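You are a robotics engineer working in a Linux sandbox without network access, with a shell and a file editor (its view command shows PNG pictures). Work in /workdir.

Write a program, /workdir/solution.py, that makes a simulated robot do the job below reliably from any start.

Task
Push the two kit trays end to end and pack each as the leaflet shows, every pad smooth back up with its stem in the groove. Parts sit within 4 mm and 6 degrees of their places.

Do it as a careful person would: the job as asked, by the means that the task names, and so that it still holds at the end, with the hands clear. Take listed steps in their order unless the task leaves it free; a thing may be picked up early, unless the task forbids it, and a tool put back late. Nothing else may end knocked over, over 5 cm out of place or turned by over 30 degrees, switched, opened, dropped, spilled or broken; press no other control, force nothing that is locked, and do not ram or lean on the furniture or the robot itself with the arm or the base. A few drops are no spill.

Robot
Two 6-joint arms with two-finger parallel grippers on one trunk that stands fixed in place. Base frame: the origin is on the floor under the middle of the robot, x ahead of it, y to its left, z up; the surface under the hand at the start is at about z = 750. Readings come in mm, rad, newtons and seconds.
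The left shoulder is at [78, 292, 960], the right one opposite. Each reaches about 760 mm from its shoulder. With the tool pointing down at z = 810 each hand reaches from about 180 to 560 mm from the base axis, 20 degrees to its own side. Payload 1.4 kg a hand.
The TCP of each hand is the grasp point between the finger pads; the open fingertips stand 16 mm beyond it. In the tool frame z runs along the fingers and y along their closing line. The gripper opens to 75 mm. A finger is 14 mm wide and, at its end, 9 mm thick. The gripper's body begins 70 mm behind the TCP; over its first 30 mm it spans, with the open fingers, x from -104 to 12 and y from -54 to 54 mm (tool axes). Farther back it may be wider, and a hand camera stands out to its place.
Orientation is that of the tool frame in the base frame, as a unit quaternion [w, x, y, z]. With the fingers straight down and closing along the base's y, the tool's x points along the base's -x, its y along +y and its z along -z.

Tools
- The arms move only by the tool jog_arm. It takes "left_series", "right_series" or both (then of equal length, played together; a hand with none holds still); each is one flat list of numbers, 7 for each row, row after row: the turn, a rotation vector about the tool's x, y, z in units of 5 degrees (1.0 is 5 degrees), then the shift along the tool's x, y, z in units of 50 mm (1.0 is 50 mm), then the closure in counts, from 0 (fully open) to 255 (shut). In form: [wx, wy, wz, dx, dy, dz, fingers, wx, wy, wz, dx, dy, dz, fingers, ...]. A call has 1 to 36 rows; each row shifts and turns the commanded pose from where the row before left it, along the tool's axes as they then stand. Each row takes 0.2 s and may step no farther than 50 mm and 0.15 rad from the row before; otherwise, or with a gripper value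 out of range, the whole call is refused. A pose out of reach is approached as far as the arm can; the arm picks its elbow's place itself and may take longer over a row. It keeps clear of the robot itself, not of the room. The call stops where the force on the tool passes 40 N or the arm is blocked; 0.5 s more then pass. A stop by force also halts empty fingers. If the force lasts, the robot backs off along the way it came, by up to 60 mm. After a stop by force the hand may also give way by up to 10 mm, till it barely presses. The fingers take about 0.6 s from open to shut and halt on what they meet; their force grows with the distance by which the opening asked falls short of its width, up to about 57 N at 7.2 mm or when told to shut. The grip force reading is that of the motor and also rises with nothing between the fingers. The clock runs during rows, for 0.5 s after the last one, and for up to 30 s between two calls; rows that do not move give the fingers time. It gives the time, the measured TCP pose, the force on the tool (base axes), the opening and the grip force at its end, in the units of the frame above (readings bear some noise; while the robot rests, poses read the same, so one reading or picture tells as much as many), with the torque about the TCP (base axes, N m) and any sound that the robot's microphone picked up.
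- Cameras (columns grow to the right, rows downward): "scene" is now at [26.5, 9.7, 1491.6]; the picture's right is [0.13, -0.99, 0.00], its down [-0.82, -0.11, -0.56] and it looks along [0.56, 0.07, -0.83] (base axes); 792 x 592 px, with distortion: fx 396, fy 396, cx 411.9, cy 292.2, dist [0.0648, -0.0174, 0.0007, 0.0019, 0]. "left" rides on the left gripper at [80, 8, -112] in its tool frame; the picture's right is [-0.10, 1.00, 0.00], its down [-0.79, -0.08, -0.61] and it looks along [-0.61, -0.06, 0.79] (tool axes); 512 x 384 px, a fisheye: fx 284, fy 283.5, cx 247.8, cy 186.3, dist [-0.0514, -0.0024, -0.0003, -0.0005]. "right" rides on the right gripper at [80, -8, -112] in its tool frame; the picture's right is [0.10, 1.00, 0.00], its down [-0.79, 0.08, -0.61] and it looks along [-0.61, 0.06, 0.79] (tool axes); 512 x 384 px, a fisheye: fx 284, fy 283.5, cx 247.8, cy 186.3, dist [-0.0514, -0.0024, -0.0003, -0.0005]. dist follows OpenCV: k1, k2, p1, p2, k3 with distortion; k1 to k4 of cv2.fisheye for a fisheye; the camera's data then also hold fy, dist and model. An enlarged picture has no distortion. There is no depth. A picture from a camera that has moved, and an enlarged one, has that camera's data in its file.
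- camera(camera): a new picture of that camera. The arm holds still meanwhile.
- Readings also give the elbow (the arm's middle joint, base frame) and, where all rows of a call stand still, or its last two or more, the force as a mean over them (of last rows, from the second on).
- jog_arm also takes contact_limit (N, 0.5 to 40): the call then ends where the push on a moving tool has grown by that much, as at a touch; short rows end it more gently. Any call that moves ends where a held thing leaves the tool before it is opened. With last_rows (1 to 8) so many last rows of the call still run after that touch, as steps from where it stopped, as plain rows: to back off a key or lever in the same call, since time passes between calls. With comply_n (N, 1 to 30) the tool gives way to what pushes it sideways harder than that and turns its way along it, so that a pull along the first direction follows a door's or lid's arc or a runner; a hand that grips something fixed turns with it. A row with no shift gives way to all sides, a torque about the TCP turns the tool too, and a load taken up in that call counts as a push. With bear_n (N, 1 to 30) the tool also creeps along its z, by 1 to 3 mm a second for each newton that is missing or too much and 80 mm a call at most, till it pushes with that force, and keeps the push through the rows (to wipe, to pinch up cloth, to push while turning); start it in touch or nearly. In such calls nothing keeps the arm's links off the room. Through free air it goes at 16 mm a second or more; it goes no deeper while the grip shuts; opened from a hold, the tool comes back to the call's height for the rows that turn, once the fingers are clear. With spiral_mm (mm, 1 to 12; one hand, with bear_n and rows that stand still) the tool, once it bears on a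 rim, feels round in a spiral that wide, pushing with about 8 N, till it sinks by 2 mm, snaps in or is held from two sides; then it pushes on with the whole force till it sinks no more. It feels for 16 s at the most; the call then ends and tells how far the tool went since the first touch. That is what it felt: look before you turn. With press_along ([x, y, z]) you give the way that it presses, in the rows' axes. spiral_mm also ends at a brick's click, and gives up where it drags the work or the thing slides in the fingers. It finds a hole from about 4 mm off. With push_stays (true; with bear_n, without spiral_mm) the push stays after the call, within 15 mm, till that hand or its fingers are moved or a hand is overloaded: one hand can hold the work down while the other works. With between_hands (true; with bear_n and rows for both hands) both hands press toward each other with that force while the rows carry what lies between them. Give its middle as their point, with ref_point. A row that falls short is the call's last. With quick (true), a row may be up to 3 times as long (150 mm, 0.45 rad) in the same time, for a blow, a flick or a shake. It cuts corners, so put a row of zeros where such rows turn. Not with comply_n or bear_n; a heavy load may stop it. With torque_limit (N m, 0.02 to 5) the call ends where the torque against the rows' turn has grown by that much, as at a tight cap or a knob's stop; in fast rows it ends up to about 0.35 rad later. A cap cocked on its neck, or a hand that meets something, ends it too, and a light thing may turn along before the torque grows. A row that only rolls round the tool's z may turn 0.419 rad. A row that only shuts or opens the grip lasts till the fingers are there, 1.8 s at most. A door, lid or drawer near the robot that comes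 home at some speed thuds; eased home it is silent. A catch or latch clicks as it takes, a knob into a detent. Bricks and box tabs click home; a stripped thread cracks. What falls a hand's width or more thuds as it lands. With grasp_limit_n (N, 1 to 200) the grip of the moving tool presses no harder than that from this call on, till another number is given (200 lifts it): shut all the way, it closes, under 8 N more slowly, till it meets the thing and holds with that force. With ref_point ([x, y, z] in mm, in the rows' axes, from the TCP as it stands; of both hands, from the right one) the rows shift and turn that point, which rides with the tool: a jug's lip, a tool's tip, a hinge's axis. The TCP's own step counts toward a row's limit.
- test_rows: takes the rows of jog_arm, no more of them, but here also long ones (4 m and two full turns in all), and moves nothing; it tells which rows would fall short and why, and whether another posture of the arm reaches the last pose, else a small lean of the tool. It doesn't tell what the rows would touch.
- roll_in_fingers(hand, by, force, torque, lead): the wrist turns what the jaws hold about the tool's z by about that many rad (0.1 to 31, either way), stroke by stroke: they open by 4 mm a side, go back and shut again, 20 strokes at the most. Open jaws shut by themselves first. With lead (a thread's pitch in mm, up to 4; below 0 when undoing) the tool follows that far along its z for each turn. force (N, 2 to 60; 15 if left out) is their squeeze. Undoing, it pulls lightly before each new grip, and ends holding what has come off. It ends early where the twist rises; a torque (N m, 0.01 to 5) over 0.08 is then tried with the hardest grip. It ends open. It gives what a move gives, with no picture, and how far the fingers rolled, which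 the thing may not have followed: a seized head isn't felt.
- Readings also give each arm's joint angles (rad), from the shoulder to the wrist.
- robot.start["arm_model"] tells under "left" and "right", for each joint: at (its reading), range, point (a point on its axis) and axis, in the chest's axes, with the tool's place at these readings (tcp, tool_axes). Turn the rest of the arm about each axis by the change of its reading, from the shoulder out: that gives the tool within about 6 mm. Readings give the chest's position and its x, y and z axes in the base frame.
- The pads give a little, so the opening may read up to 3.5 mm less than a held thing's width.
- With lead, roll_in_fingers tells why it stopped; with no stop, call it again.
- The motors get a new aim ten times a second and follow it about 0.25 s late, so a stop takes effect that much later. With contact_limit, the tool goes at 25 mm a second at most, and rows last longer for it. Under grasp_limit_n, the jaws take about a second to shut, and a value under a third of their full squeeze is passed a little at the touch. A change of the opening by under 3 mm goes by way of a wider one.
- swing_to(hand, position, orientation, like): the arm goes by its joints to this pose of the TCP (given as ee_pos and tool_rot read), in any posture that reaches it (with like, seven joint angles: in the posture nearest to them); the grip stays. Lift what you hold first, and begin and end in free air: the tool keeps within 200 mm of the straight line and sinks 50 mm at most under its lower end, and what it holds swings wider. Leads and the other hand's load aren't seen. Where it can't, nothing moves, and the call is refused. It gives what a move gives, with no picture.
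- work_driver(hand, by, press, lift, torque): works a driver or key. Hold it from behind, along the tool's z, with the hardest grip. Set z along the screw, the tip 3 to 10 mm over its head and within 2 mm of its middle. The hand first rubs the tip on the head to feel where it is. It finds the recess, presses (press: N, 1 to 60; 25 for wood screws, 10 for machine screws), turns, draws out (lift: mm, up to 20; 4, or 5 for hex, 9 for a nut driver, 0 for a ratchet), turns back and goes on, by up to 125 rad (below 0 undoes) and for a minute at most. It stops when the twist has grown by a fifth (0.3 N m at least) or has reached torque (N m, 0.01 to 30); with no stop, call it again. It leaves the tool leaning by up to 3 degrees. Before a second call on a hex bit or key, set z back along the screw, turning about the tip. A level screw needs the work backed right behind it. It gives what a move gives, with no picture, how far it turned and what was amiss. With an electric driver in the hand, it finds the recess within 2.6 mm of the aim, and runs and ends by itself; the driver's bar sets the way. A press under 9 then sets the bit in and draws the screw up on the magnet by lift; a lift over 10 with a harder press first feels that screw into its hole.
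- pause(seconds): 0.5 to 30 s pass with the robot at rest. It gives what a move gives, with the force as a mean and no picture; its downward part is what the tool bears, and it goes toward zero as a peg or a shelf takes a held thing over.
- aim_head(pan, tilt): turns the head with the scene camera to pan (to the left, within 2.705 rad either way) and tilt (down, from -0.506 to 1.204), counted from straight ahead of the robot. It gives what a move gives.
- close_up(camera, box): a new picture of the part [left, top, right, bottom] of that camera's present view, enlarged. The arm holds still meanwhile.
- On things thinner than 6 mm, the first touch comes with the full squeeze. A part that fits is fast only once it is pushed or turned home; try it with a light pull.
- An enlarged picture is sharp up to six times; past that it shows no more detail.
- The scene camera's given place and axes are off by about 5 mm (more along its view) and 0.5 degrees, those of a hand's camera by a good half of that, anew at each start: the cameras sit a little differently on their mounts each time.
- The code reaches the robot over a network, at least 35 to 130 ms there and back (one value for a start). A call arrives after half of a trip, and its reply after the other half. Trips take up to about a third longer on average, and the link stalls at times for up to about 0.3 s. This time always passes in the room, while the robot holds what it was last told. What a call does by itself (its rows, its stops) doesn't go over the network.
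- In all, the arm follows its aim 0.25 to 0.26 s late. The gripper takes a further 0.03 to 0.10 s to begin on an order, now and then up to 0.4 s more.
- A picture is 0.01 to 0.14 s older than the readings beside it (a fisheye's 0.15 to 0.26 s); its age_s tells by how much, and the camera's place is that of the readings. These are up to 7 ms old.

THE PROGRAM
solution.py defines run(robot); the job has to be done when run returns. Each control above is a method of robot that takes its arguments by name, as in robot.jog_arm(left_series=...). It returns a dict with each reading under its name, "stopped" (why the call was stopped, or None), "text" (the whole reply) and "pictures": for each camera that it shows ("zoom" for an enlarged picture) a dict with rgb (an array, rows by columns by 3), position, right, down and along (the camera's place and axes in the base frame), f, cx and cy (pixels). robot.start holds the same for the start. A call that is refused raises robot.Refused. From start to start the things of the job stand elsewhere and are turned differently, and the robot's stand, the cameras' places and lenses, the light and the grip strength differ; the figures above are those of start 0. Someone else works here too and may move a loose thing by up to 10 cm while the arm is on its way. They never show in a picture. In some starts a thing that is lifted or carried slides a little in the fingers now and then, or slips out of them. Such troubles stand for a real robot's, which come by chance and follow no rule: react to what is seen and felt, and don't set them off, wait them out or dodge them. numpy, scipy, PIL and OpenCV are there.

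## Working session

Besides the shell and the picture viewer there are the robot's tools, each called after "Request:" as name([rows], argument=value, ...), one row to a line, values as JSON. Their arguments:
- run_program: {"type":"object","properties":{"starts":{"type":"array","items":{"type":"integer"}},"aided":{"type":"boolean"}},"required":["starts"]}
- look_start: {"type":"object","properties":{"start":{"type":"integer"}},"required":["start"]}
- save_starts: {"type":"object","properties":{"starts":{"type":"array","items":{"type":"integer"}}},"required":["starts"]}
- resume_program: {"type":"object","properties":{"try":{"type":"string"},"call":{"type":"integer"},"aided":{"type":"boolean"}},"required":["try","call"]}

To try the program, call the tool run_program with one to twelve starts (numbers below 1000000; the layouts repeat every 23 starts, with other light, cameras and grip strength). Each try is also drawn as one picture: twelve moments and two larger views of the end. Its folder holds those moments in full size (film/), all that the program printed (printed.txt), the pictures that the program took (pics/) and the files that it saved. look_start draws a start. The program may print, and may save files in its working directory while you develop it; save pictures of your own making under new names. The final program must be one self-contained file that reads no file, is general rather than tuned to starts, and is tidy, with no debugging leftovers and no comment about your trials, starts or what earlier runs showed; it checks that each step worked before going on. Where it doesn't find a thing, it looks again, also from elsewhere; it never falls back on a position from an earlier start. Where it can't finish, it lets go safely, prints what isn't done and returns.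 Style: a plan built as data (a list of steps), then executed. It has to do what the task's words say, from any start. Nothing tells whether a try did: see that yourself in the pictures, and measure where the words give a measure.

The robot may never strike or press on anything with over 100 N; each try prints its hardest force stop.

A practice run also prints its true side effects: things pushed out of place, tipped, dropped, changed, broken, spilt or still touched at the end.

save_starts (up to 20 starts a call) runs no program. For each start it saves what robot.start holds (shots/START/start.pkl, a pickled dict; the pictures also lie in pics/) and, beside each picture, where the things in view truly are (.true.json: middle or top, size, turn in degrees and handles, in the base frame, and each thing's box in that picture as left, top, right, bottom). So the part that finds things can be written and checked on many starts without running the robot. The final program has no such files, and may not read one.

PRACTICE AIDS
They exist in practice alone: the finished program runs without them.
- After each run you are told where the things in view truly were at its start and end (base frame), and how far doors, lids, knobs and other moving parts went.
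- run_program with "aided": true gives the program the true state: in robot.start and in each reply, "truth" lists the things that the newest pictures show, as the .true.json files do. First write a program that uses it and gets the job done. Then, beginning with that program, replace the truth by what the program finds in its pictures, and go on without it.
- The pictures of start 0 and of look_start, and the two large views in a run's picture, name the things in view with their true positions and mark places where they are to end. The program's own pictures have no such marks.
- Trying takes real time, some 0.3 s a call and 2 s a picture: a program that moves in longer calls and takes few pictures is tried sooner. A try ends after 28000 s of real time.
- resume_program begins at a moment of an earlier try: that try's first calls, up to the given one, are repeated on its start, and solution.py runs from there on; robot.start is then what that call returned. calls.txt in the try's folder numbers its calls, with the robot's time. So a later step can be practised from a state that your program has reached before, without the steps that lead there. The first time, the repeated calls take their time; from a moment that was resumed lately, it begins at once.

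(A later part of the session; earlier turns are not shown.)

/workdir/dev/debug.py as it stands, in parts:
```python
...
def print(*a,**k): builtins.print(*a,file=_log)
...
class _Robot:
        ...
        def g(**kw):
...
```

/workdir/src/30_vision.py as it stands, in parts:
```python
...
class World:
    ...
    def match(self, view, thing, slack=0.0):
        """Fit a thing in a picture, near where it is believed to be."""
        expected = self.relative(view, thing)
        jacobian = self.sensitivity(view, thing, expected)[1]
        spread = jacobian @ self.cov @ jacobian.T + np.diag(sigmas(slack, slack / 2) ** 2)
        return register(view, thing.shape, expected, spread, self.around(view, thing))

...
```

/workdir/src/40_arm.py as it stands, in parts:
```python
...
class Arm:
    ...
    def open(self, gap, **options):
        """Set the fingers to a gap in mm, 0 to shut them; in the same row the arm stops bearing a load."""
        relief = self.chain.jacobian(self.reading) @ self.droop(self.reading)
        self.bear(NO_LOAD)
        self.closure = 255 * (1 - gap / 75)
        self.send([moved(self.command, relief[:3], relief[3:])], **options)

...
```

View /workdir/v/a.png

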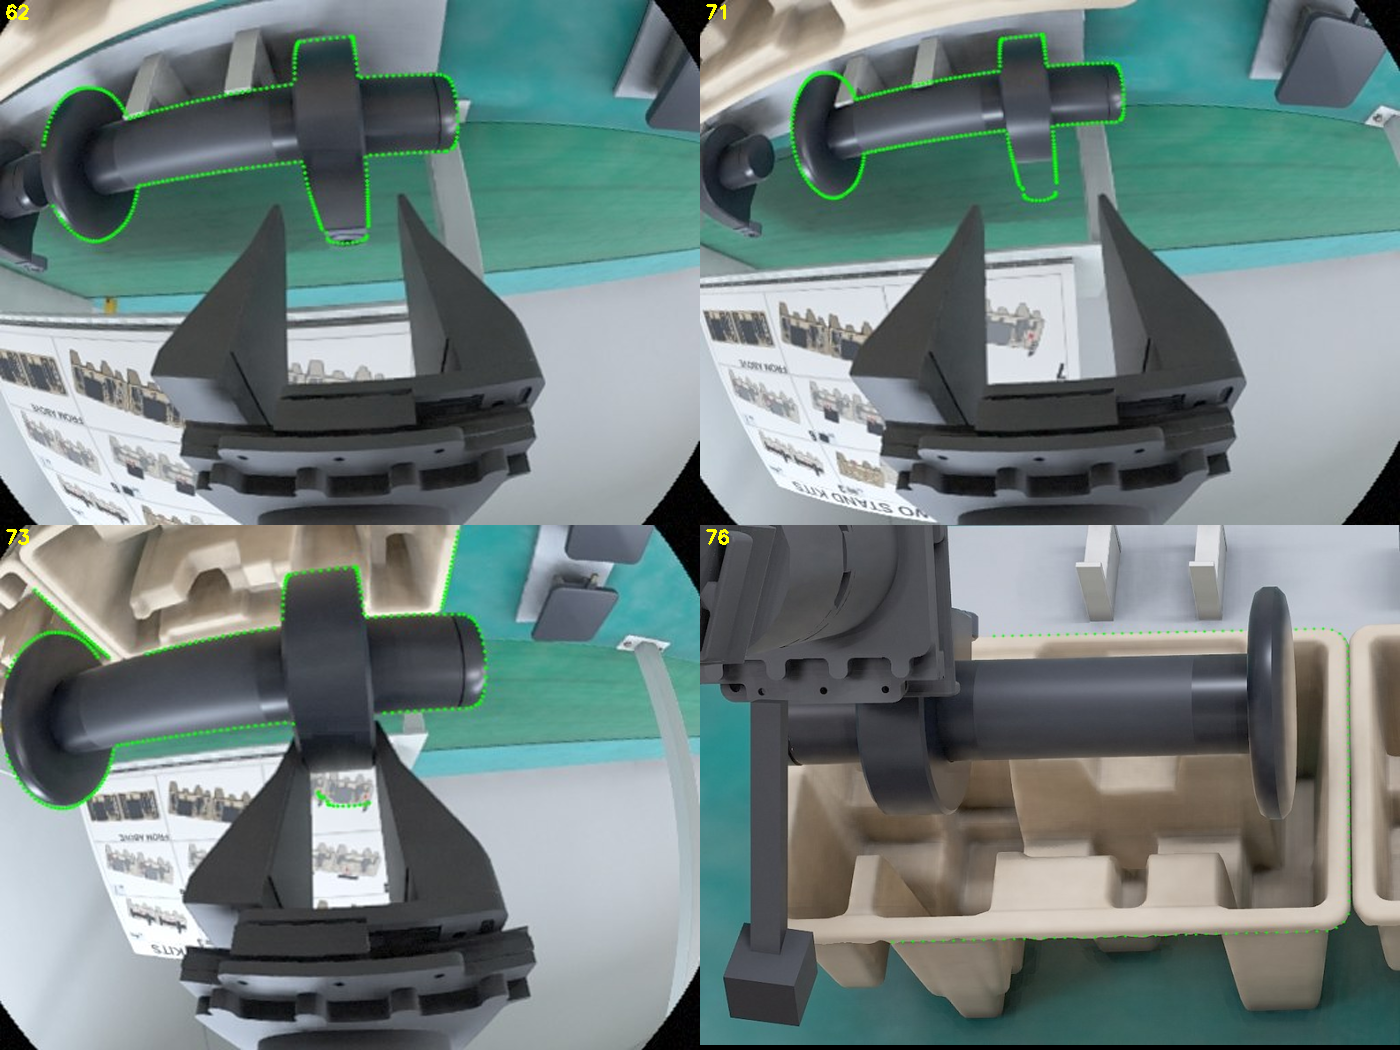

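```bash
cd /workdir; sed -n 425,458p runs/077_start41/log.txt | grep -v "^  v" | cut -c1-150; grep -n "def posture" -A28 src/10_geometry.py; grep -n "def from_body" -A14 src/10_geometry.py;  grep -n "def within_reach" -A16 src/10_geometry.py
```

```text
  open 0: gap 7.7 force 49.8 hand moved [1.6, 0.8, 0.2, 0.1, 0.0, 0.4]
  lifted gap 7.7 F [-0.4  0.1 -1.9] lead [  6.  -13.3 -12.5  13.    8.8   6.3] bias [ 1.8 -0.6 -4.   3.6  2.3  3.8] band [ 4.6 12.4  9.6  7.6  5.4  5.
    belief pad true [ -3. -28. 146.] belief err [ 0.5 -4.3 -5.7] yaw -92.0 tilt 7 z [134. 158.]
  settle l x2 [1.4, -0.3, 0.1, -0.1, -0.1, 0.2]
    belief pad true [  1. -28. 127.] belief err [-0.6 -3.4 -4.7] yaw -90.0 tilt 6 z [116. 137.]
  settle l x1 [-0.0, -0.6, 0.3, 0.0, -0.1, -0.0]
  settle l x2 [-0.1, 0.1, -0.6, 0.0, -0.0, 0.1]
  press l x2 [0.7, -1.0, 1.1, -0.4, -0.2, 0.1] F [ 1.8 -2.7  0.5]
  press l x1 [0.3, -0.2, -0.1, -0.0, -0.0, 0.1] F [ 1.9 -6.   0.8]
  press l x3 [0.5, 0.2, 0.5, -0.2, 0.0, -0.0] F [-0.2 -0.7  1.4]
  press l x3 [1.2, 0.3, 0.4, -0.3, 0.1, 0.0] F [-2.3  3.5 -1.6]
  release at [2.6, -0.0, 2.6, -0.3, 3.2, 0.0] F [-2.3  3.5 -1.6]
    before pad true [  6. -26. 106.] belief err [-0.1 -1.8 -3.7] yaw -90.0 tilt 3 z [ 99. 114.]
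    after pad true [  6. -26. 103.] belief err [-3.  -1.8 -4. ] yaw -90.0 tilt 3 z [ 95. 110.]
  open 12: gap 12.6 force 0.1 hand moved [-0.2, 0.7, 0.6, 0.0, 0.0, 0.3]
    after pad true [  5. -25. 103.] belief err [-2.  -2.8 -4. ] yaw -92.0 tilt 3 z [ 95. 110.]
  open 0: gap 0.0 force 38.6 hand moved [-0.1, -0.2, 0.2, -0.0, 0.0, -0.0]
    after pad true [  5. -25. 103.] belief err [-2.  -2.8 -4. ] yaw -92.0 tilt 3 z [ 95. 110.]
  open 13: gap 12.6 force 0.1 hand moved [0.0, 0.0, 0.0, 0.0, -0.0, 0.0]
 MISFIT pad 0.82 [-2.5, -2.9, -0.3, -0.2, 0.5, -2.4] true 1,3,4 e15 y-2
 PACKED pad 1 off [-2.5, -2.9, -0.3, -0.2, 0.5, -2.4] tray [432.5, -86.2, 749.9, 0.2, 0.1, -0.9]
151:    def posture(self, goal):
152-        """Joint angles with the elbow up for a pose, and the reach (mm) that is left to spare."""
153-        wrist, pointing = carry(goal, (-44, 0, -166)) - self.points[0], goal[:3, 2]
154-        swing = math.atan2(wrist[1], wrist[0])
155-        outward, sideways = carry(about("z", -swing / DEG), pointing)[:2]
156-        pitch = math.atan2(outward, -pointing[2])
157-        reach = math.hypot(wrist[0], wrist[1]) - 20 - 74 * math.sin(pitch)
158-        rise = wrist[2] - 41 + 74 * math.cos(pitch)
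159-        span = math.hypot(reach, rise)
160-        bend = math.acos(np.clip((264 ** 2 + 252.2 ** 2 - span ** 2) / (2 * 264 * 252.2), -1, 1))
161-        upper = math.atan2(reach, rise) - math.asin(252.2 * math.sin(bend) / min(span, 516.2))
162-        lower = upper + math.pi - bend
163-        mirror = np.sign(self.axes[0, 2])
164-        angles = np.array([mirror * swing, upper, math.pi + 0.24 - bend, math.pi - 0.24 - pitch - lower,
165-                           math.pi / 2 - mirror * math.asin(sideways), 0.0])
166-        tool, _, axes = self.links(angles)
167-        angles[5] = heading(inverse(tool) @ goal) * DEG * np.sign(axes[5] @ tool[:3, 2])
168-        to_stops = np.minimum(angles - self.range[:, 0], self.range[:, 1] - angles).min()
169-        return angles, min(516 - span, 200 * to_stops)
170-
171-    def from_body(self, goal):
172-        """How far (mm) the hand's camera stays from the robot's trunk and from its own shoulder."""
173-        x, y, z = camera = carry(goal, (80, 0, -112))
174-        return min(max(x - 192, z - 873, abs(y) - 450), math.hypot(*(camera - self.points[0])[:2]) - 80)
175-
176-    def within_reach(self, goal):
177-        """A pose, kept off the joints' stops and the body and drawn in as far as is needed."""
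178-        for _ in range(60):
179-            angles, spare = self.posture(goal)
171:    def from_body(self, goal):
172-        """How far (mm) the hand's camera stays from the robot's trunk and from its own shoulder."""
173-        x, y, z = camera = carry(goal, (80, 0, -112))
174-        return min(max(x - 192, z - 873, abs(y) - 450), math.hypot(*(camera - self.points[0])[:2]) - 80)
175-
176-    def within_reach(self, goal):
177-        """A pose, kept off the joints' stops and the body and drawn in as far as is needed."""
178-        for _ in range(60):
179-            angles, spare = self.posture(goal)
180-            allowed = np.clip(angles, *(self.range + (0.04, -0.04)).T)
181-            outward = (goal[:3, 3] - self.points[0]) * (1, 1, 0)
182-            outward /= np.linalg.norm(outward)
183-            if spare < 5 and np.abs(allowed - angles).max() > 0.005:
184-                goal = moved(goal, turn=difference(self.forward(allowed), self.forward(angles))[3:])
185-            elif spare < 5:
176:    def within_reach(self, goal):
177-        """A pose, kept off the joints' stops and the body and drawn in as far as is needed."""
178-        for _ in range(60):
179-            angles, spare = self.posture(goal)
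180-            allowed = np.clip(angles, *(self.range + (0.04, -0.04)).T)
181-            outward = (goal[:3, 3] - self.points[0]) * (1, 1, 0)
182-            outward /= np.linalg.norm(outward)
183-            if spare < 5 and np.abs(allowed - angles).max() > 0.005:
184-                goal = moved(goal, turn=difference(self.forward(allowed), self.forward(angles))[3:])
185-            elif spare < 5:
186-                goal = moved(goal, -6 * outward)
187-            elif self.from_body(goal) < 5:
188-                goal = moved(goal, 5 * outward + (0, 0, 3))
189-            else:
190-                break
191-        return goal
```

```bash
cd /workdir; python dev/rel.py 077 link | cut -c1-215; cat > dev/lb.py <<'EOF'
import glob,re,sys,numpy as np
R=[]
for f in sorted(glob.glob(f'/workdir/runs/{sys.argv[1]}*/log.txt')):
    step=None; last=None; fresh=False
    for l in open(f):
        if l.startswith('== '): step=l.split()[1]
        if step not in('5','6'): continue
        m=re.match(r' pick link \d (\w).* grip \[(.*?)\]',l)
        if m: g=eval(m.group(2))
        m=re.match(r'    belief link true \[(.*?)\] belief err \[(.*?)\] yaw (\S+) tilt (\S+)',l)
        if m: last=[float(x) for x in m.group(1).split()]; err=[float(x) for x in m.group(2).split()]; fresh=108<last[2]<122 and last[0]>30; yw=m.group(3,4)
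        m=re.match(r'  (press|settle) (\w) x\d+ (\[.*?\])',l)
        if m and fresh:
            v=eval(m.group(3))
            if m.group(1)=='press' or v[2]>3.9:
                fresh=False
                if v[2]>3.9: print(f.split('/')[3][4:],step,m.group(1),v[:3],'true',last,'err',err,*yw,np.round(g[3:]).tolist())
EOF
python dev/lb.py 077
```

```text
35 #5r true -1,2,20 e42 y0 err 1.3,-1.2,-3.7 rot 1.4,-1.0,0.0 > -1,2,17 e52 hand 0,0,-4 > 0,2,17 e48 y0 seen 0,0,0,0,0,0
35 #6r true 0,1,16 e31 y0 err -0.4,-1.4,0.8 rot 3.6,-0.3,-0.2 > 1,2,-1 e17 hand 2,0,-2 > 1,2,0 e16 y-2 seen 2,2,0,0,0,-1
36 #5r true 1,1,14 e17 y0 err 0.5,-0.7,0.0 rot -0.2,-0.6,-0.4 > 1,0,0 e17 hand -1,0,1 > 1,0,0 e17 y0 seen 3,1,0,0,0,0
36 #6r true 0,4,17 e39 y0 err -0.6,-1.8,1.0 rot 8.1,-0.1,-0.1 > 0,4,0 e16 hand 1,0,-2 > 0,4,0 e16 y0 seen 2,4,0,0,0,0
38 #5l true 0,2,13 e17 y0 err 0.1,-1.1,0.8 rot -0.0,-0.0,-0.1 > 1,2,-1 e17 hand 2,-1,1 > 1,2,0 e16 y1 seen 3,2,-1,0,0,1
38 #6r true 0,2,12 e18 y0 err 1.1,-1.0,1.1 rot 1.8,-1.0,-0.1 > 0,3,0 e16 hand -4,-1,0 > 0,3,0 e16 y0 seen 0,2,0,0,-1,0
39 #5r true 0,1,13 e45 y0 err 0.3,-1.3,-0.4 rot -0.5,0.2,-0.2 > 0,3,0 e17 hand -1,-2,-2 > 0,3,0 e17 y0 seen -1,3,-1,0,0,0
39 #6r true 1,1,12 e19 y-1 err -1.1,-1.6,-1.8 rot 0.6,0.1,-0.5 > 1,1,0 e16 hand 2,0,0 > 1,1,0 e16 y-1 seen 2,2,-1,0,0,-1
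40 #5r true 2,1,12 e17 y1 err 0.8,-0.7,-1.4 rot 0.2,-0.3,0.2 > 1,0,0 e17 hand -3,1,1 > 1,0,0 e16 y0 seen 3,1,0,0,0,0
40 #6r true 2,3,15 e17 y0 err -1.1,-3.3,1.2 rot 0.3,-0.6,-0.0 > 1,3,0 e16 hand 0,0,0 > 1,3,0 e16 y0 seen 2,2,0,0,0,0
41 #5r true 2,1,13 e18 y0 err -1.3,-0.5,0.8 rot 1.1,-0.3,0.3 > 1,2,0 e16 hand 0,-2,0 > 1,2,0 e17 y1 seen 2,2,0,0,1,0
41 #6r true 1,0,14 e17 y0 err -0.3,-0.8,-0.3 rot 0.1,-0.3,0.4 > 0,0,0 e16 hand -1,0,-1 > 0,0,0 e16 y0 seen 2,1,1,0,-1,0
43 #5r true -1,-2,13 e21 y-1 err 0.7,0.2,-0.3 rot -1.3,-0.1,-0.1 > 0,-2,-1 e17 hand -2,-1,1 > 0,-2,0 e16 y0 seen 0,-1,0,0,0,0
43 #6r true 0,-5,15 e34 y0 err 0.0,3.0,-0.3 rot -0.5,-0.1,-0.1 > 1,-7,-1 e17 hand -2,0,0 > 1,-5,0 e16 y0 seen 1,-4,0,0,-1,0
44 #5r true 1,2,14 e17 y0 err -0.2,-1.5,0.1 rot 1.7,-0.0,0.2 > 1,1,0 e16 hand -2,2,0 > 1,1,0 e16 y-1 seen 2,1,0,0,0,0
44 #6r true 2,-2,22 e23 y-2 err -1.2,0.9,-2.4 rot 0.2,-0.5,-0.1 > -2,-2,0 e17 hand 0,0,-1 > -2,-2,0 e17 y0 seen -2,-2,-1,0,-1,0
45 #5l true 2,0,14 e17 y1 err -0.8,0.1,-0.6 rot -0.1,-0.3,0.0 > 1,0,-1 e17 hand -1,0,1 > 1,0,0 e16 y1 seen 2,0,0,0,0,0
45 #6r true 1,-1,13 e19 y0 err 0.5,0.4,-1.5 rot 0.3,0.5,0.2 > 2,1,0 e16 hand -4,0,-2 > 2,1,0 e16 y1 seen 2,1,0,0,0,1
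46 #5l true 0,-1,12 e17 y0 err -0.1,-0.4,0.3 rot -0.5,-0.1,-0.4 > 1,-1,0 e16 hand 0,0,0 > 1,-1,0 e16 y0 seen 1,-1,0,0,0,0
46 #6r true -1,1,12 e18 y0 err 2.2,-0.9,-0.0 rot 0.1,-1.1,-0.0 > -1,2,0 e17 hand -5,-2,0 > -1,2,0 e17 y0 seen 0,1,-1,0,-1,0
49 #5r true 1,0,14 e17 y0 err -0.4,0.3,-0.7 rot -1.5,-0.3,-0.2 > 1,0,0 e17 hand -3,0,0 > 1,0,0 e16 y0 seen 1,0,0,0,0,0
49 #6r true -1,0,12 e26 y0 err 0.1,0.5,0.0 rot 3.9,-0.3,-0.4 > -1,2,0 e17 hand 0,-2,0 > -1,2,0 e16 y0 seen 0,1,0,0,-1,0
start39 6 press [1.8, 0.8, 5.4] true [46.4, -38.4, 116.0] err [-1.4, 0.3, -1.7] -91.0 2 [12.0, -12.0, 89.0]
start39 6 press [1.4, 1.4, 7.1] true [45.4, -39.4, 117.0] err [-2.5, 0.5, 0.1] -91.0 8 [12.0, -12.0, 89.0]
start39 6 press [-0.3, 0.4, 6.6] true [48.4, -40.3, 115.0] err [-0.9, 0.9, -0.3] -93.0 6 [12.0, -12.0, 89.0]
start39 6 settle [2.4, 1.1, 5.6] true [44.4, -38.5, 115.0] err [-0.6, 0.4, -0.9] -92.0 4 [12.0, -12.0, 89.0]
start40 5 settle [2.0, 2.6, 6.7] true [46.3, -38.8, 113.0] err [0.2, -1.6, 0.8] -90.0 1 [31.0, -31.0, 86.0]
start40 5 settle [4.3, 3.1, 7.3] true [46.3, -40.8, 114.0] err [-0.3, -1.2, 0.3] -91.0 3 [31.0, -31.0, 86.0]
start40 5 settle [2.8, 4.7, 8.6] true [49.3, -38.9, 117.0] err [0.1, -1.0, 0.5] -90.0 3 [31.0, -31.0, 86.0]
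start40 5 settle [2.4, 4.1, 6.9] true [45.3, -39.8, 114.0] err [0.3, -0.3, 0.2] -90.0 1 [31.0, -31.0, 86.0]
start40 5 settle [3.3, 3.3, 7.5] true [45.3, -39.8, 114.0] err [0.8, -0.9, -0.5] -90.0 0 [31.0, -31.0, 86.0]
start40 5 settle [2.2, 4.7, 7.1] true [44.3, -40.8, 112.0] err [0.5, -0.9, -0.2] -90.0 2 [31.0, -31.0, 86.0]
start40 5 settle [2.1, 4.1, 7.2] true [49.3, -38.9, 115.0] err [0.9, -0.3, -0.4] -90.0 2 [31.0, -31.0, 86.0]
start40 5 settle [3.0, 3.2, 7.2] true [48.3, -40.8, 115.0] err [0.2, 0.3, -0.1] -90.0 3 [31.0, -31.0, 86.0]
start41 5 settle [3.5, 2.8, 8.3] true [45.7, -37.2, 115.0] err [-0.2, -0.6, 1.0] -90.0 1 [35.0, -35.0, 85.0]
start41 5 settle [3.7, 3.3, 8.2] true [43.7, -40.2, 114.0] err [-0.9, -1.3, 1.0] -90.0 1 [35.0, -35.0, 85.0]
start41 5 settle [3.9, 4.5, 8.2] true [48.7, -39.2, 118.0] err [0.3, -0.8, 0.2] -90.0 1 [35.0, -35.0, 85.0]
start43 5 press [2.4, 2.2, 8.1] true [45.0, -38.0, 116.0] err [1.3, -0.1, -1.6] -90.0 1 [20.0, -20.0, 88.0]
start43 6 press [1.5, 1.0, 7.1] true [48.7, -39.2, 119.0] err [-1.4, 0.2, -2.5] -90.0 2 [12.0, -12.0, 89.0]
start44 6 press [1.9, 0.6, 5.6] true [49.0, -42.0, 116.0] err [-2.3, 1.2, -3.2] -91.0 1 [12.0, -12.0, 89.0]
start44 6 press [0.6, 0.7, 4.7] true [47.0, -43.0, 118.0] err [-1.0, -0.7, -4.0] -92.0 8 [12.0, -12.0, 89.0]
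start49 5 settle [1.5, 2.4, 5.7] true [45.0, -40.0, 112.0] err [-0.3, -0.1, 0.0] -90.0 0 [24.0, -24.0, 88.0]
start49 6 press [1.2, 1.1, 9.9] true [44.0, -38.0, 116.0] err [0.2, 0.1, 0.3] -90.0 1 [-12.0, -12.0, -89.0]
```

```bash
cd /workdir; wc -l src/*.py; cat src/70_parts.py
```

```text
  191 src/10_geometry.py
  125 src/20_shapes.py
  379 src/30_vision.py
  228 src/40_arm.py
  112 src/50_sight.py
  103 src/55_bench.py
  193 src/60_trays.py
  296 src/70_parts.py
   86 src/80_pouches.py
  101 src/90_plan.py
 1814 total

# ---------------------------------------------------------------- packing the parts
# seat: a part's place in its tray; play: how it may lie there; stops: the offsets from there through which it is brought in free air;
# touches: those that follow, where it may bear on the tray, the last being as near as the fingers get;
# slack: how far short of that it may be let go; trim: the axes along which it is set right there after a last look;
# nudges: shifts to try if it sticks; shake: how far the opened fingers move sideways to shake it home;
# limits: how far from its seat it may be seen to lie; spot: where a fingertip can press on it;
# rest: where on a tray it can lie for a new grip; holds: the ways to hold it, best first;
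# leans: how far the hand may lean sideways as it takes it; width: of what is gripped; force: the squeeze; mass: in kg.

def holds(corner, tilts, rolls=(0,)):
    """Poses of the hand with the fingertips' lowest edge at a point of a part."""
    return [pose(corner) @ about("z", roll) @ about("y", -tilt) @ DOWN @ pose((-7, 0, -16)) for tilt in tilts for roll in rolls]


def pouch_seat(pitch):
    """How a pouch lies at a pitch: on the post's shaft, and against the tray's near wall."""
    sin, cos = math.sin(pitch * DEG), math.cos(pitch * DEG)
    x = 33 * cos + 30 * sin - 62.5
    return pose((x, -76.7, 53.3 + (19.1 + (x + 10) * sin) / cos)) @ about("y", -pitch)


Stop = collections.namedtuple("Stop", "z x y pitch yaw", defaults=(0, 0, 0, 0))
Packing = collections.namedtuple("Packing", 
                                 "seat play stops touches slack trim nudges shake tamp limits spot blind_drag rest holds leans width force mass")
ALONG, AROUND = [(0, 0, 0), (-1.2, 0, 0), (1.2, 0, 0)], [(0, 0, 0), (-1, -1.5, 0), (1, 1.5, 0), (-1.5, 1.5, 0)]
POUCH_PITCH = 12
PACKING = {
    "post": Packing(
        seat=pose((-10.2, 2, 53.3)) @ about("y", -2), play=sigmas((1.2, 1.2, 0.6), (0.4, 5, 0.7)),
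        stops=[Stop(100), Stop(68), Stop(34), Stop(10, x=-1)], touches=[Stop(2.8, x=-2)], slack=7, trim=(1, 1, 1),
        nudges=AROUND, shake=False, tamp=True, limits=sigmas((8, 9, 5), 9), spot=(54.1, 44.9, 42.9), blind_drag=0, rest=None,
        holds=holds((0.5, 44.9, 22), (38, 40, 35, 30)) + holds((-5, 44.9, 25), (38, 40, 42, 44)), leans=[0],
        width=24, force=200, mass=0.37),
    "link": Packing(
        seat=pose((44.7, -40.5, 74)), play=sigmas((1.5, 2, 0.7), (1, 2, 1.5)),
        stops=[Stop(34), Stop(19, x=-0.6)], touches=[Stop(11, x=-0.6, y=-0.5)], slack=5, trim=(0, 1, 0),
        nudges=AROUND, shake=False, tamp=False, limits=sigmas((5, 4.5, 6), 6), spot=(0, 0, 14.2), blind_drag=-1,
        rest=pose((-48, -20, 102)),
        holds=holds((0, 0, 9.2), (15, 20, 25, 10, 30, 5, 35, 0, 40, 45, -5), (90, -90)), leans=[0],
        width=17, force=40, mass=0.05),
    "pad": Packing(
        seat=pose((14, -27.8, 95)), play=sigmas((2, 2, 0.7), (1, 1, 2)),
        stops=[Stop(22, x=-2.5, y=-2, pitch=6.5), Stop(8, x=-2.5, y=-2, pitch=6.5)],
        touches=[Stop(4.5, x=-2.5, y=-2, pitch=6.5), Stop(4.5, x=-2, y=-0.3, pitch=6.5), Stop(4.5, x=2, y=-0.3, pitch=6.5),
                 Stop(2.3, x=1.5, y=-0.3, pitch=3.2)], slack=5, trim=None,
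        nudges=ALONG, shake=True, tamp=False, limits=sigmas((5, 3.5, 3), 4), spot=(0, 0, 8), blind_drag=-1, rest=None,
        holds=holds((-62.5, 0, 2.5), (30, 35, 40, 45, 50)) + holds((-65, 0, 2.5), (24, 18)) + holds((-66.5, 0, 2.5), (12, 6)),
        leans=[0], width=8.4, force=200, mass=0.08),
    "pouch": Packing(
        seat=pouch_seat(POUCH_PITCH), play=sigmas(2.5, 4),
        stops=[Stop(z, x=-1.7, pitch=9) for z in (38, 26, 16)], touches=[Stop(7.3, x=-1.2, pitch=2), Stop(5.3, x=-3.7, pitch=2)],
        slack=5, trim=None, nudges=[(0, 0, 0), (-4.5, -0.7, 0), (-9, 0, 0), (2.5, -1.5, 0), (0, 1.5, 0)], shake=False, tamp=False, limits=None, spot=None, blind_drag=0, rest=None,
        holds=holds((24, 0, 24.5), (0, 5, -5, 10, 15, 20)), leans=[0, 3, 6, 9, 12, 15, 18], width=6, force=40, mass=0.01),
    "cable": Packing(
        seat=pose((13, 88, 71)) @ about("y", 10.5), play=sigmas((2.5, 3.5, 1), (3, 1.5, 4)),
        stops=[Stop(47, x=1), Stop(34, x=1)], touches=[Stop(30.5, x=1)], slack=5, trim=(0, 1, 0),
        nudges=AROUND, shake=False, tamp=False, limits=sigmas((8, 3, 7), (10, 6, 3.7)), spot=(-24, 2.5, 15), blind_drag=6,
        rest=pose((14, -27.8, 103)),
        holds=holds((-3, 0.5, 2.4), (20, 25, 15, 30, 10, 35, 5, 0)), leans=[0, 4, 8], width=17, force=25, mass=0.02)}
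Grip = collections.namedtuple("Grip", "room arm pick hold")
CARRYING = TABLE + 128


def opening(packing):
    return packing.width + 20


def offset(seat, stop):
    return moved(seat, (stop.x, stop.y, stop.z), (0, stop.pitch * DEG, stop.yaw * DEG))


def room_at(arm, packing, goal, hold):
    """The room that an arm has left as it brings a part to a pose."""
    return min(arm.spare(offset(goal, stop) @ hold) for stop in (packing.stops[0], packing.touches[-1])) - 3


def choose_grip(bench, part, source, goal):
    """The grip that leaves most room at both ends of a part's way; room below 0 means there is none."""
    packing, grips = PACKING[part.kind.name], []
    points = hand_points(opening(packing))
    for arm, (rank, hold) in itertools.product(bench.arms, enumerate(packing.holds)):
        there = room_at(arm, packing, goal, hold)
        corner = pose(carry(hold, (7, 0, 16)))
        outward = np.sign((source[:3, 3] - arm.chain.points[0]) @ source[:3, 1])
        for lean in packing.leans if there > -3 else ():
            pick = corner @ about("x", outward * lean) @ inverse(corner) @ hold
            here = min(arm.spare(raised(source @ pick, height)) for height in (0, 20)) - 3
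            if here > -3:
                room = min(there, here, 2 * bench.clearance(carry(source @ pick, points), part))
                failures = sum(np.allclose(pick, failed, atol=0.1) for failed in part.failed_picks)
                grips.append((min(room, 13) - 2 * rank / len(packing.holds) - 0.9 * lean - 3 * failures,
                              Grip(room, arm, pick, hold)))
    return max(grips, key=lambda each: each[0])[1] if grips else Grip(-1000, None, None, None)


def cross_over(bench, arm, goal, part=None):
    """Bring a hand to a pose by way of a height that clears the trays."""
    def aloft(frame):
        points = carry(inverse(arm.hand) @ bench.place(part), part.shape.bulk) if part else [(0, 0, 20)]
        return arm.within_reach(raised(frame, max(0, CARRYING - carry(frame, points)[:, 2].min())))

    arm.move(aloft(arm.hand), aloft(goal), goal)


def pick_up(bench, part, grip):
    packing, arm, world = PACKING[part.kind.name], bench.use(grip.arm), bench.world

    def over(distance):
        frame = bench.place(part) @ grip.pick @ pose((0, 0, -distance))
        return arm.within_reach(frame) if distance else frame

    arm.closure = 255 * (1 - opening(packing) / 75)
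    cross_over(bench, arm, over(95))
    bench.expect(arm, part)
    part.failed_picks.append(grip.pick)
    arm.move(over(32))
    bench.expect(arm, part)
    arm.settle(over(14), 2)
    arm.settle(over(0))
    before = arm.hand
    arm.open(0, grasp_limit_n=packing.force)
    if abs(arm.gap - packing.width + 1) > 4 or (arm.hand - before)[2, 3] > 2.7:
        raise Trouble(f"{part.name} is not properly between the fingers ({arm.gap:.0f} mm)")
    part.failed_picks, part.origin = [], bench.place(part)
    slip = inverse(arm.hand) @ over(0)
    held = arm.hand @ pose((slip[0, 3], 0, slip[2, 3]), (0, to_six(slip)[4], 0)) @ inverse(grip.hold)
    world.put(part, held, sigmas((1.2, 1, 1.2), (1.5, 2.5, 1.5)), arm)
    arm.bear(Load(packing.mass, carry(part.frame, part.shape.middle)))
    arm.move(arm.within_reach(raised(arm.hand, 25)), pace=15)


def line_up(bench, part, tray):
    """See how a part sits in the fingers, and where its tray is; the head sees too little of a held post."""
    arm = part.holder
    if arm.gap < PACKING[part.kind.name].width - 4:
        raise Trouble(f"{part.name} slipped out of the fingers")
    bench.world.loosen(part, sigmas((1, 0.2, 1), (0.3, 2, 0.3)), inverse(part.frame))
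    tray_seen = bench.sight.look(arm, part, tray)[-1]
    return bench.sight.look(None, *[part] * (part.kind.name != "post"), tray)[-1] or tray_seen


def shake_home(arm):
    """Wag the opened fingers, until they no longer find a part standing up between them."""
    middle, gap = raised(arm.hand, 0.5), arm.gap
    for reach in (5, 7, 9):
        for side in (-1, 1, 0):
            arm.move(moved(middle, (0, side * reach, 0)), pace=5, free=False)
        arm.open(0)
        home = arm.gap < 3
        arm.open(gap)
        if home:
            break


def let_go(bench, part, frame, spread, shake=False):
    """Open the fingers a little, so that a part comes to lie at about a pose, and lift them clear."""
    arm = part.holder
    bench.world.put(part, frame, spread)
    arm.open(arm.gap + 4.5)
    if shake:
        shake_home(arm)
    arm.move(arm.within_reach(raised(arm.hand, 22)), pace=10)


def put_down(bench, part, tray, packing):
    arm, seat, stops, touches = bench.use(part.holder), packing.seat, packing.stops, packing.touches

    def over(stop, nudge=(0, 0, 0)):
        return bench.place(tray) @ pose(nudge) @ offset(seat, stop) @ inverse(bench.place(part)) @ arm.hand

    def lower(nudge):
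        for stop in stops:
            if not arm.work_to(over(stop, nudge)):
                return False
        for stop in touches:
            arm.press(over(stop, nudge))
        return (arm.hand - over(touches[-1]))[2, 3] < packing.slack

    cross_over(bench, arm, arm.within_reach(raised(over(stops[0]), 25)), part)
    line_up(bench, part, tray)
    for nudge in packing.nudges:
        arm.settle(over(stops[0], nudge), 2)
        if not line_up(bench, part, tray):
            raise Trouble(f"{tray.name} is not where it was")
        if lower(nudge):
            break
    else:
        raise Trouble(f"{part.name} does not go down into its place")
    for _ in range(2 if packing.trim else 0):
        line_up(bench, part, tray)
        miss = difference(over(touches[-1]), arm.hand)[:3] * packing.trim
        if np.abs(miss).max() < 1.2:
            break
        arm.press(moved(arm.hand, miss), within=0.9)
    let_go(bench, part, bench.place(tray) @ seat, packing.play, packing.shake)
    arm.closure = 0
    arm.move(arm.within_reach(raised(arm.hand, 60)))


def misfit(bench, arm, part, tray):
    """How far a packed part is seen to lie from its seat, as a share of its limits."""
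    packing = PACKING[part.kind.name]
    x, y, _ = carry(bench.place(tray) @ packing.seat, packing.spot)
    arm.move(arm.within_reach(pose((x - 15, y, TABLE + 180)) @ about("y", -10) @ DOWN))
    bench.expect(arm, tray)
    bench.world.put(part, bench.place(tray) @ packing.seat, packing.play)
    seen = bench.sight.look(arm, part)[0], bench.sight.look(None, *bench.trays, part)[-1]
    offsets = to_six(inverse(bench.place(tray) @ packing.seat) @ bench.place(part))
    return np.abs(offsets / packing.limits).max() if any(seen) else math.inf


def coax(bench, arm, part, drag):
    """Press the shut fingertips lightly on a packed part, and drag it along the tray by some mm."""
    spot = carry(bench.place(part), PACKING[part.kind.name].spot)
    start = pose(spot) @ about("y", -10) @ DOWN @ pose((-3, 0, -16))
    arm.closure = 255
    arm.move(arm.within_reach(raised(start, 40)))
    arm.work_to(raised(start, 12), 2)
    arm.move(raised(start, -6), pace=5, free=False)
    if drag:
        arm.move(moved(start, (0, drag + math.copysign(4, drag), -6)), pace=3, free=False)
    arm.move(raised(arm.hand, 20), arm.within_reach(raised(arm.hand, 55)), pace=15)
    arm.closure = 0


def tamp_post(bench, arm, tray):
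    """A packed post can roll so that its eye stays in the air: press that down."""
    post, packing = bench.content(tray, "post"), PACKING["post"]
    bench.world.put(post, bench.place(tray) @ packing.seat, packing.play)
    coax(bench, arm, post, 0)


def bed_in(bench, arm, part, tray):
    """See that a packed part lies in its seat, and help it there if it doesn't."""
    packing = PACKING[part.kind.name]
    if packing.limits is None:
        return
    if packing.tamp:
        tamp_post(bench, arm, tray)
    for attempt in range(4):
        if misfit(bench, arm, part, tray) < 1:
            return
        here, there = (carry(frame, packing.spot)[1] for frame in (bench.place(part), bench.place(tray) @ packing.seat))
        if attempt < 3:
            coax(bench, arm, part, there - here if abs(there - here) > 0.1 and not packing.tamp else packing.blind_drag)
    print(f"{part.name} is not seen to lie exactly in its place")


def fetch(bench, kind, goal):
    """Take a loose part of a kind, so that it gets to a pose or else to a rest on the way there."""
    packing = PACKING[kind]
    loose = [part for part in bench.things[kind] if part not in bench.packed]
    grips = {part: choose_grip(bench, part, bench.place(part), goal) for part in loose}
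    part = max(loose, key=lambda each: min(grips[each].room, 10) - 0.01 * np.linalg.norm((bench.place(each) - goal)[:3, 3]))
    grip = grips[part]
    if grip.room < 0 and packing.rest is not None:
        rests = [bench.place(stand) @ packing.rest for stand in bench.trays]
        firsts = [choose_grip(bench, part, bench.place(part), rest) for rest in rests]
        grip = max((first._replace(room=min(first.room, choose_grip(bench, part, rest, goal).room))
                    for first, rest in zip(firsts, rests)), key=lambda each: each.room)
    if grip.room < 0:
        raise Trouble(f"there is no grip that takes {part.name} to its tray")
    pick_up(bench, part, grip)
    return part


def pack(bench, kind, index):
    """Put one part of a kind into a tray, with a new grip on the way if need be."""
    def room_to(frame):
        return room_at(part.holder, packing, frame, inverse(bench.place(part)) @ part.holder.hand)

    def room_via(stand):
        rest = bench.place(stand) @ packing.rest
        return min(room_to(rest), choose_grip(bench, part, rest, goal).room)

    packing, tray = PACKING[kind], bench.trays[index]
    if bench.content(tray, kind):
        bed_in(bench, bench.use(bench.arms[index]), bench.content(tray, kind), tray)
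        return
    part = next((part for part in bench.things[kind] if part.holder), None)
    if not part:
        keep_joined(bench, 2.8 if (kind, index) == ("pouch", 1) else 6)
    goal = bench.place(tray) @ packing.seat
    part = part or fetch(bench, kind, goal)
    if packing.rest is not None and room_to(goal) < -1:
        resting = packing._replace(seat=packing.rest, stops=[Stop(16), Stop(5)], touches=[Stop(1.5)], trim=None)
        put_down(bench, part, max(bench.trays, key=room_via), resting)
        part = fetch(bench, kind, goal)
    arm = part.holder
    try:
        put_down(bench, part, tray, packing)
    finally:
        if not part.holder:
            bench.packed[part] = tray
    bed_in(bench, arm, part, tray)
```

```bash
cd /workdir; cat src/80_pouches.py src/90_plan.py
```

```text
# ---------------------------------------------------------------- setting the pouches straight
# A pouch balances on the post's shaft and only friction holds its slant, so a knock tips it towards the wall.

CORNER = np.array([33, 0, 30])


def fit_pouch(views):
    """The pitch and pose in its tray at which a pouch's crest fits some views best, and how well; each
    view comes with the tray's pose in it."""
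    sides = np.array([[(x, ys[side], CREST_HEIGHT) for x, *ys in CREST] for side in (0, 1)])
    shares = np.linspace(0.1, 0.9, 4)[:, None, None, None]
    rim = sides[:, :-1] * (1 - shares) + sides[:, 1:] * shares
    beyond = rim + 0.05 * np.cross((0, 0, 1), np.diff(sides, axis=1)) * np.array([1, -1])[:, None, None]
    spread, random = np.array([14, 0.8, 2.5, 0.6, 2.5 * DEG, 2.5 * DEG]), np.random.default_rng(0)
    tried = np.c_[random.uniform(2, 65, 5000), random.standard_normal((5000, 5)) * spread[1:]]
    for blur in (4, 3, 2, 1.5, 1.2, 1.2):
        frames = np.array([pouch_seat(pitch) @ pose(shift, (lean, 0, yaw)) for pitch, *shift, lean, yaw in tried])
        score = -0.004 * ((tried / spread)[:, 1:] ** 2).sum(1)
        for view, tray in views:
            seen = tray @ frames
            here, there = (view.pixels(points.reshape(-1, 3) @ seen[:, :3, :3].swapaxes(1, 2) + seen[:, None, :3, 3])
                           for points in (rim, beyond))
            normals = (there - here) / np.linalg.norm(there - here, axis=2, keepdims=True)
            match = -(sample(view.slope(POUCH.tone, blur), here) * normals).sum(2)
            score += (match * np.abs(match)).mean(1) / len(views)
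        best = tried[np.argsort(-score)[:30]]
        jitter = random.standard_normal((30, 30, 6)) * spread * 0.05 * blur
        jitter[:, 0] = 0
        tried = (best[:, None] + jitter).reshape(-1, 6)
    pitch, _, y, _, lean, yaw = best[0]
    return pitch, pouch_seat(pitch) @ pose((0, y, 0), (lean, 0, yaw)), score.max()


def gauge_pouch(bench, arm, part, tray):
    """The pitch of a packed pouch, as a hand's camera sees it from the side and from above."""
    arm.closure, views = 255 * (1 - 16 / 75), []
    for aside, height in ((80, 180), (0, 152)):
        cross_over(bench, arm, bench.place(tray) @ pose((-4.2, aside - 76.7, height)) @ about("y", -9.5) @ DOWN)
        bench.expect(arm, tray)
        view = bench.sight.picture(arm, carry(bench.place(tray) @ pouch_seat(19), block((-40, 40), (-8, 8), (10, 36))))
        views.append((view, bench.world.relative(view, tray)))
    pitch, frame, score = fit_pouch(views)
    if score < 0.2:
        raise Trouble(f"{part.name} is not seen in its place")
    bench.world.put(part, bench.place(tray) @ frame, sigmas(0.7, 1.5))
    return pitch, math.degrees(to_six(frame)[5])


def press_pouch(bench, arm, part, tray, pitch, give):
    """Press a packed pouch's raised corner down to a pitch; give is the room (mm) it gets to tip back."""
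    def fingertip(point, shift):
        return bench.place(tray) @ pose(point + shift) @ DOWN @ pose((0, 0, -16))

    frame = inverse(bench.place(tray)) @ bench.place(part)
    start, end = carry(frame, CORNER), carry(pouch_seat(pitch), CORNER)
    end += (give, (frame[1, 3] - end[1]) / 2, 0)
    arm.closure = 255
    arm.move(fingertip(start, (0, 0, 10)))
    arm.work_to(fingertip(start, (0, 0, 4)), 0.7)
    arm.move(fingertip(start, (0, 0, 0.5)), fingertip(end, 0), pace=2, free=False)
    for _ in range(2):
        if abs((arm.hand - fingertip(end, 0))[2, 3]) > 0.5:
            arm.move(fingertip(end, 0), pace=2, free=False)
    arm.move(fingertip(end, (0, 0, 4)), fingertip(end, (0, 0, 12)), pace=3, free=False)


def straighten_pouch(bench, index, within):
    """Bring a packed pouch to the leaflet's slant, within some degrees."""
    arm, tray = bench.use(bench.arms[index]), bench.trays[index]
    part, lower, give, pressed = bench.content(tray, "pouch"), 0.5, 6, False
    for attempt in range(9):
        pitch, yaw = gauge_pouch(bench, arm, part, tray)
        if pressed and pitch < POUCH_PITCH - 2:
            tamp_post(bench, arm, tray)
            pressed = False
        elif math.hypot(pitch - POUCH_PITCH, yaw / 2) < within + attempt / 6:
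            return
        elif pitch > POUCH_PITCH - 2:
            aim = min(POUCH_PITCH - lower, pitch - 2)
            press_pouch(bench, arm, part, tray, aim, (pitch - aim) / 10)
            lower, pressed = min(lower + 1.2, 4), True
        else:
            press_pouch(bench, arm, part, tray, pitch - 3, give)
            lower, give, pressed = 0, give + 1, True
    raise Trouble(f"{part.name} does not keep its slant")

# ---------------------------------------------------------------- the plan

# The steps after a vital one depend on it.
Step = collections.namedtuple("Step", "what action arguments vital", defaults=((), True))
BOTH = ((1, "left"), (0, "right"))


def packing_steps(*kinds):
    return [Step(f"pack a {kind} into the {side} tray", pack, (kind, index)) for kind in kinds for index, side in BOTH]


def pouch_steps(verb, within):
    return [Step(f"{verb} the {side} pouch", straighten_pouch, (index, within), vital=False) for index, side in BOTH]


PLAN = [Step("find everything", survey),
        Step("turn the trays the same way round", turn_trays),
        Step("push the trays end to end", join_trays),
        *packing_steps("post", "link", "pad", "pouch"),
        *pouch_steps("steady", 6),
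        *packing_steps("cable"),
        *pouch_steps("steady", 6),
        Step("check that the trays still stand end to end", check_row, vital=False),
        *pouch_steps("straighten", 2.8)]


def find_in_seat(bench, part):
    """A part that slipped out right over its seat may have dropped into it."""
    packing = PACKING[part.kind.name]
    for tray in bench.trays:
        seat = bench.place(tray) @ packing.seat
        if not bench.content(tray, part.kind.name) and np.linalg.norm(seat[:2, 3] - part.fell_at[:2]) < 20:
            bench.world.put(part, seat, packing.play)
            if bench.sight.look(None, tray, part)[1] or part.kind.name == "pouch":
                bench.packed[part] = tray


def recover(bench):
    """After trouble: get the hands clear, and see afresh where things are."""
    slipped = []
    for arm in bench.arms:
        part = bench.held(arm)
        if part and arm.gap < PACKING[part.kind.name].width - 4:
            part.fell_at = bench.place(part)[:3, 3]
            bench.world.drop(part)
            arm.bear(NO_LOAD)
            slipped.append(part)
        if not bench.held(arm) and not arm.parked and arm.closure > 254 and arm.gap > 2:
            arm.open(arm.gap + 6)
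        arm.park()
    for part in slipped:
        find_in_seat(bench, part)
    for things in bench.things.values():
        loose = [thing for thing in things if thing not in bench.packed and not thing.holder]
        if loose:
            bench.locate(*loose)
    follow_trays(bench)


def perform(bench, step):
    """Try a step a few times; True if it worked."""
    for attempt in range(5 if step.vital else 2):
        try:
            if attempt:
                recover(bench)
            step.action(bench, *step.arguments)
            return True
        except Trouble as trouble:
            print(f"{step.what}: {trouble}")
    return False


def put_back(bench, arm):
    """Return a part that is still in the hand to where it was taken."""
    part = bench.held(arm)
    if part:
        bench.use(arm)
        goal = part.origin @ inverse(bench.place(part)) @ arm.hand
        cross_over(bench, arm, arm.within_reach(raised(goal, 25)), part)
        arm.press(arm.within_reach(raised(goal, 1)))
        let_go(bench, part, part.origin, sigmas(3, 5))


def withdraw(bench):
    """Leave both hands empty and clear of the work."""
    for action, arm in itertools.product((put_back, lambda _, each: each.park()), bench.arms):
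        try:
            action(bench, arm)
        except Trouble as trouble:
            print("while clearing the hands:", trouble)


def run(robot):
    bench = Bench(robot)
    for number, step in enumerate(PLAN):
        if not perform(bench, step):
            print("not done:", "; ".join(left.what for left in (PLAN[number:] if step.vital else [step])))
            if step.vital:
                break
    withdraw(bench)
```

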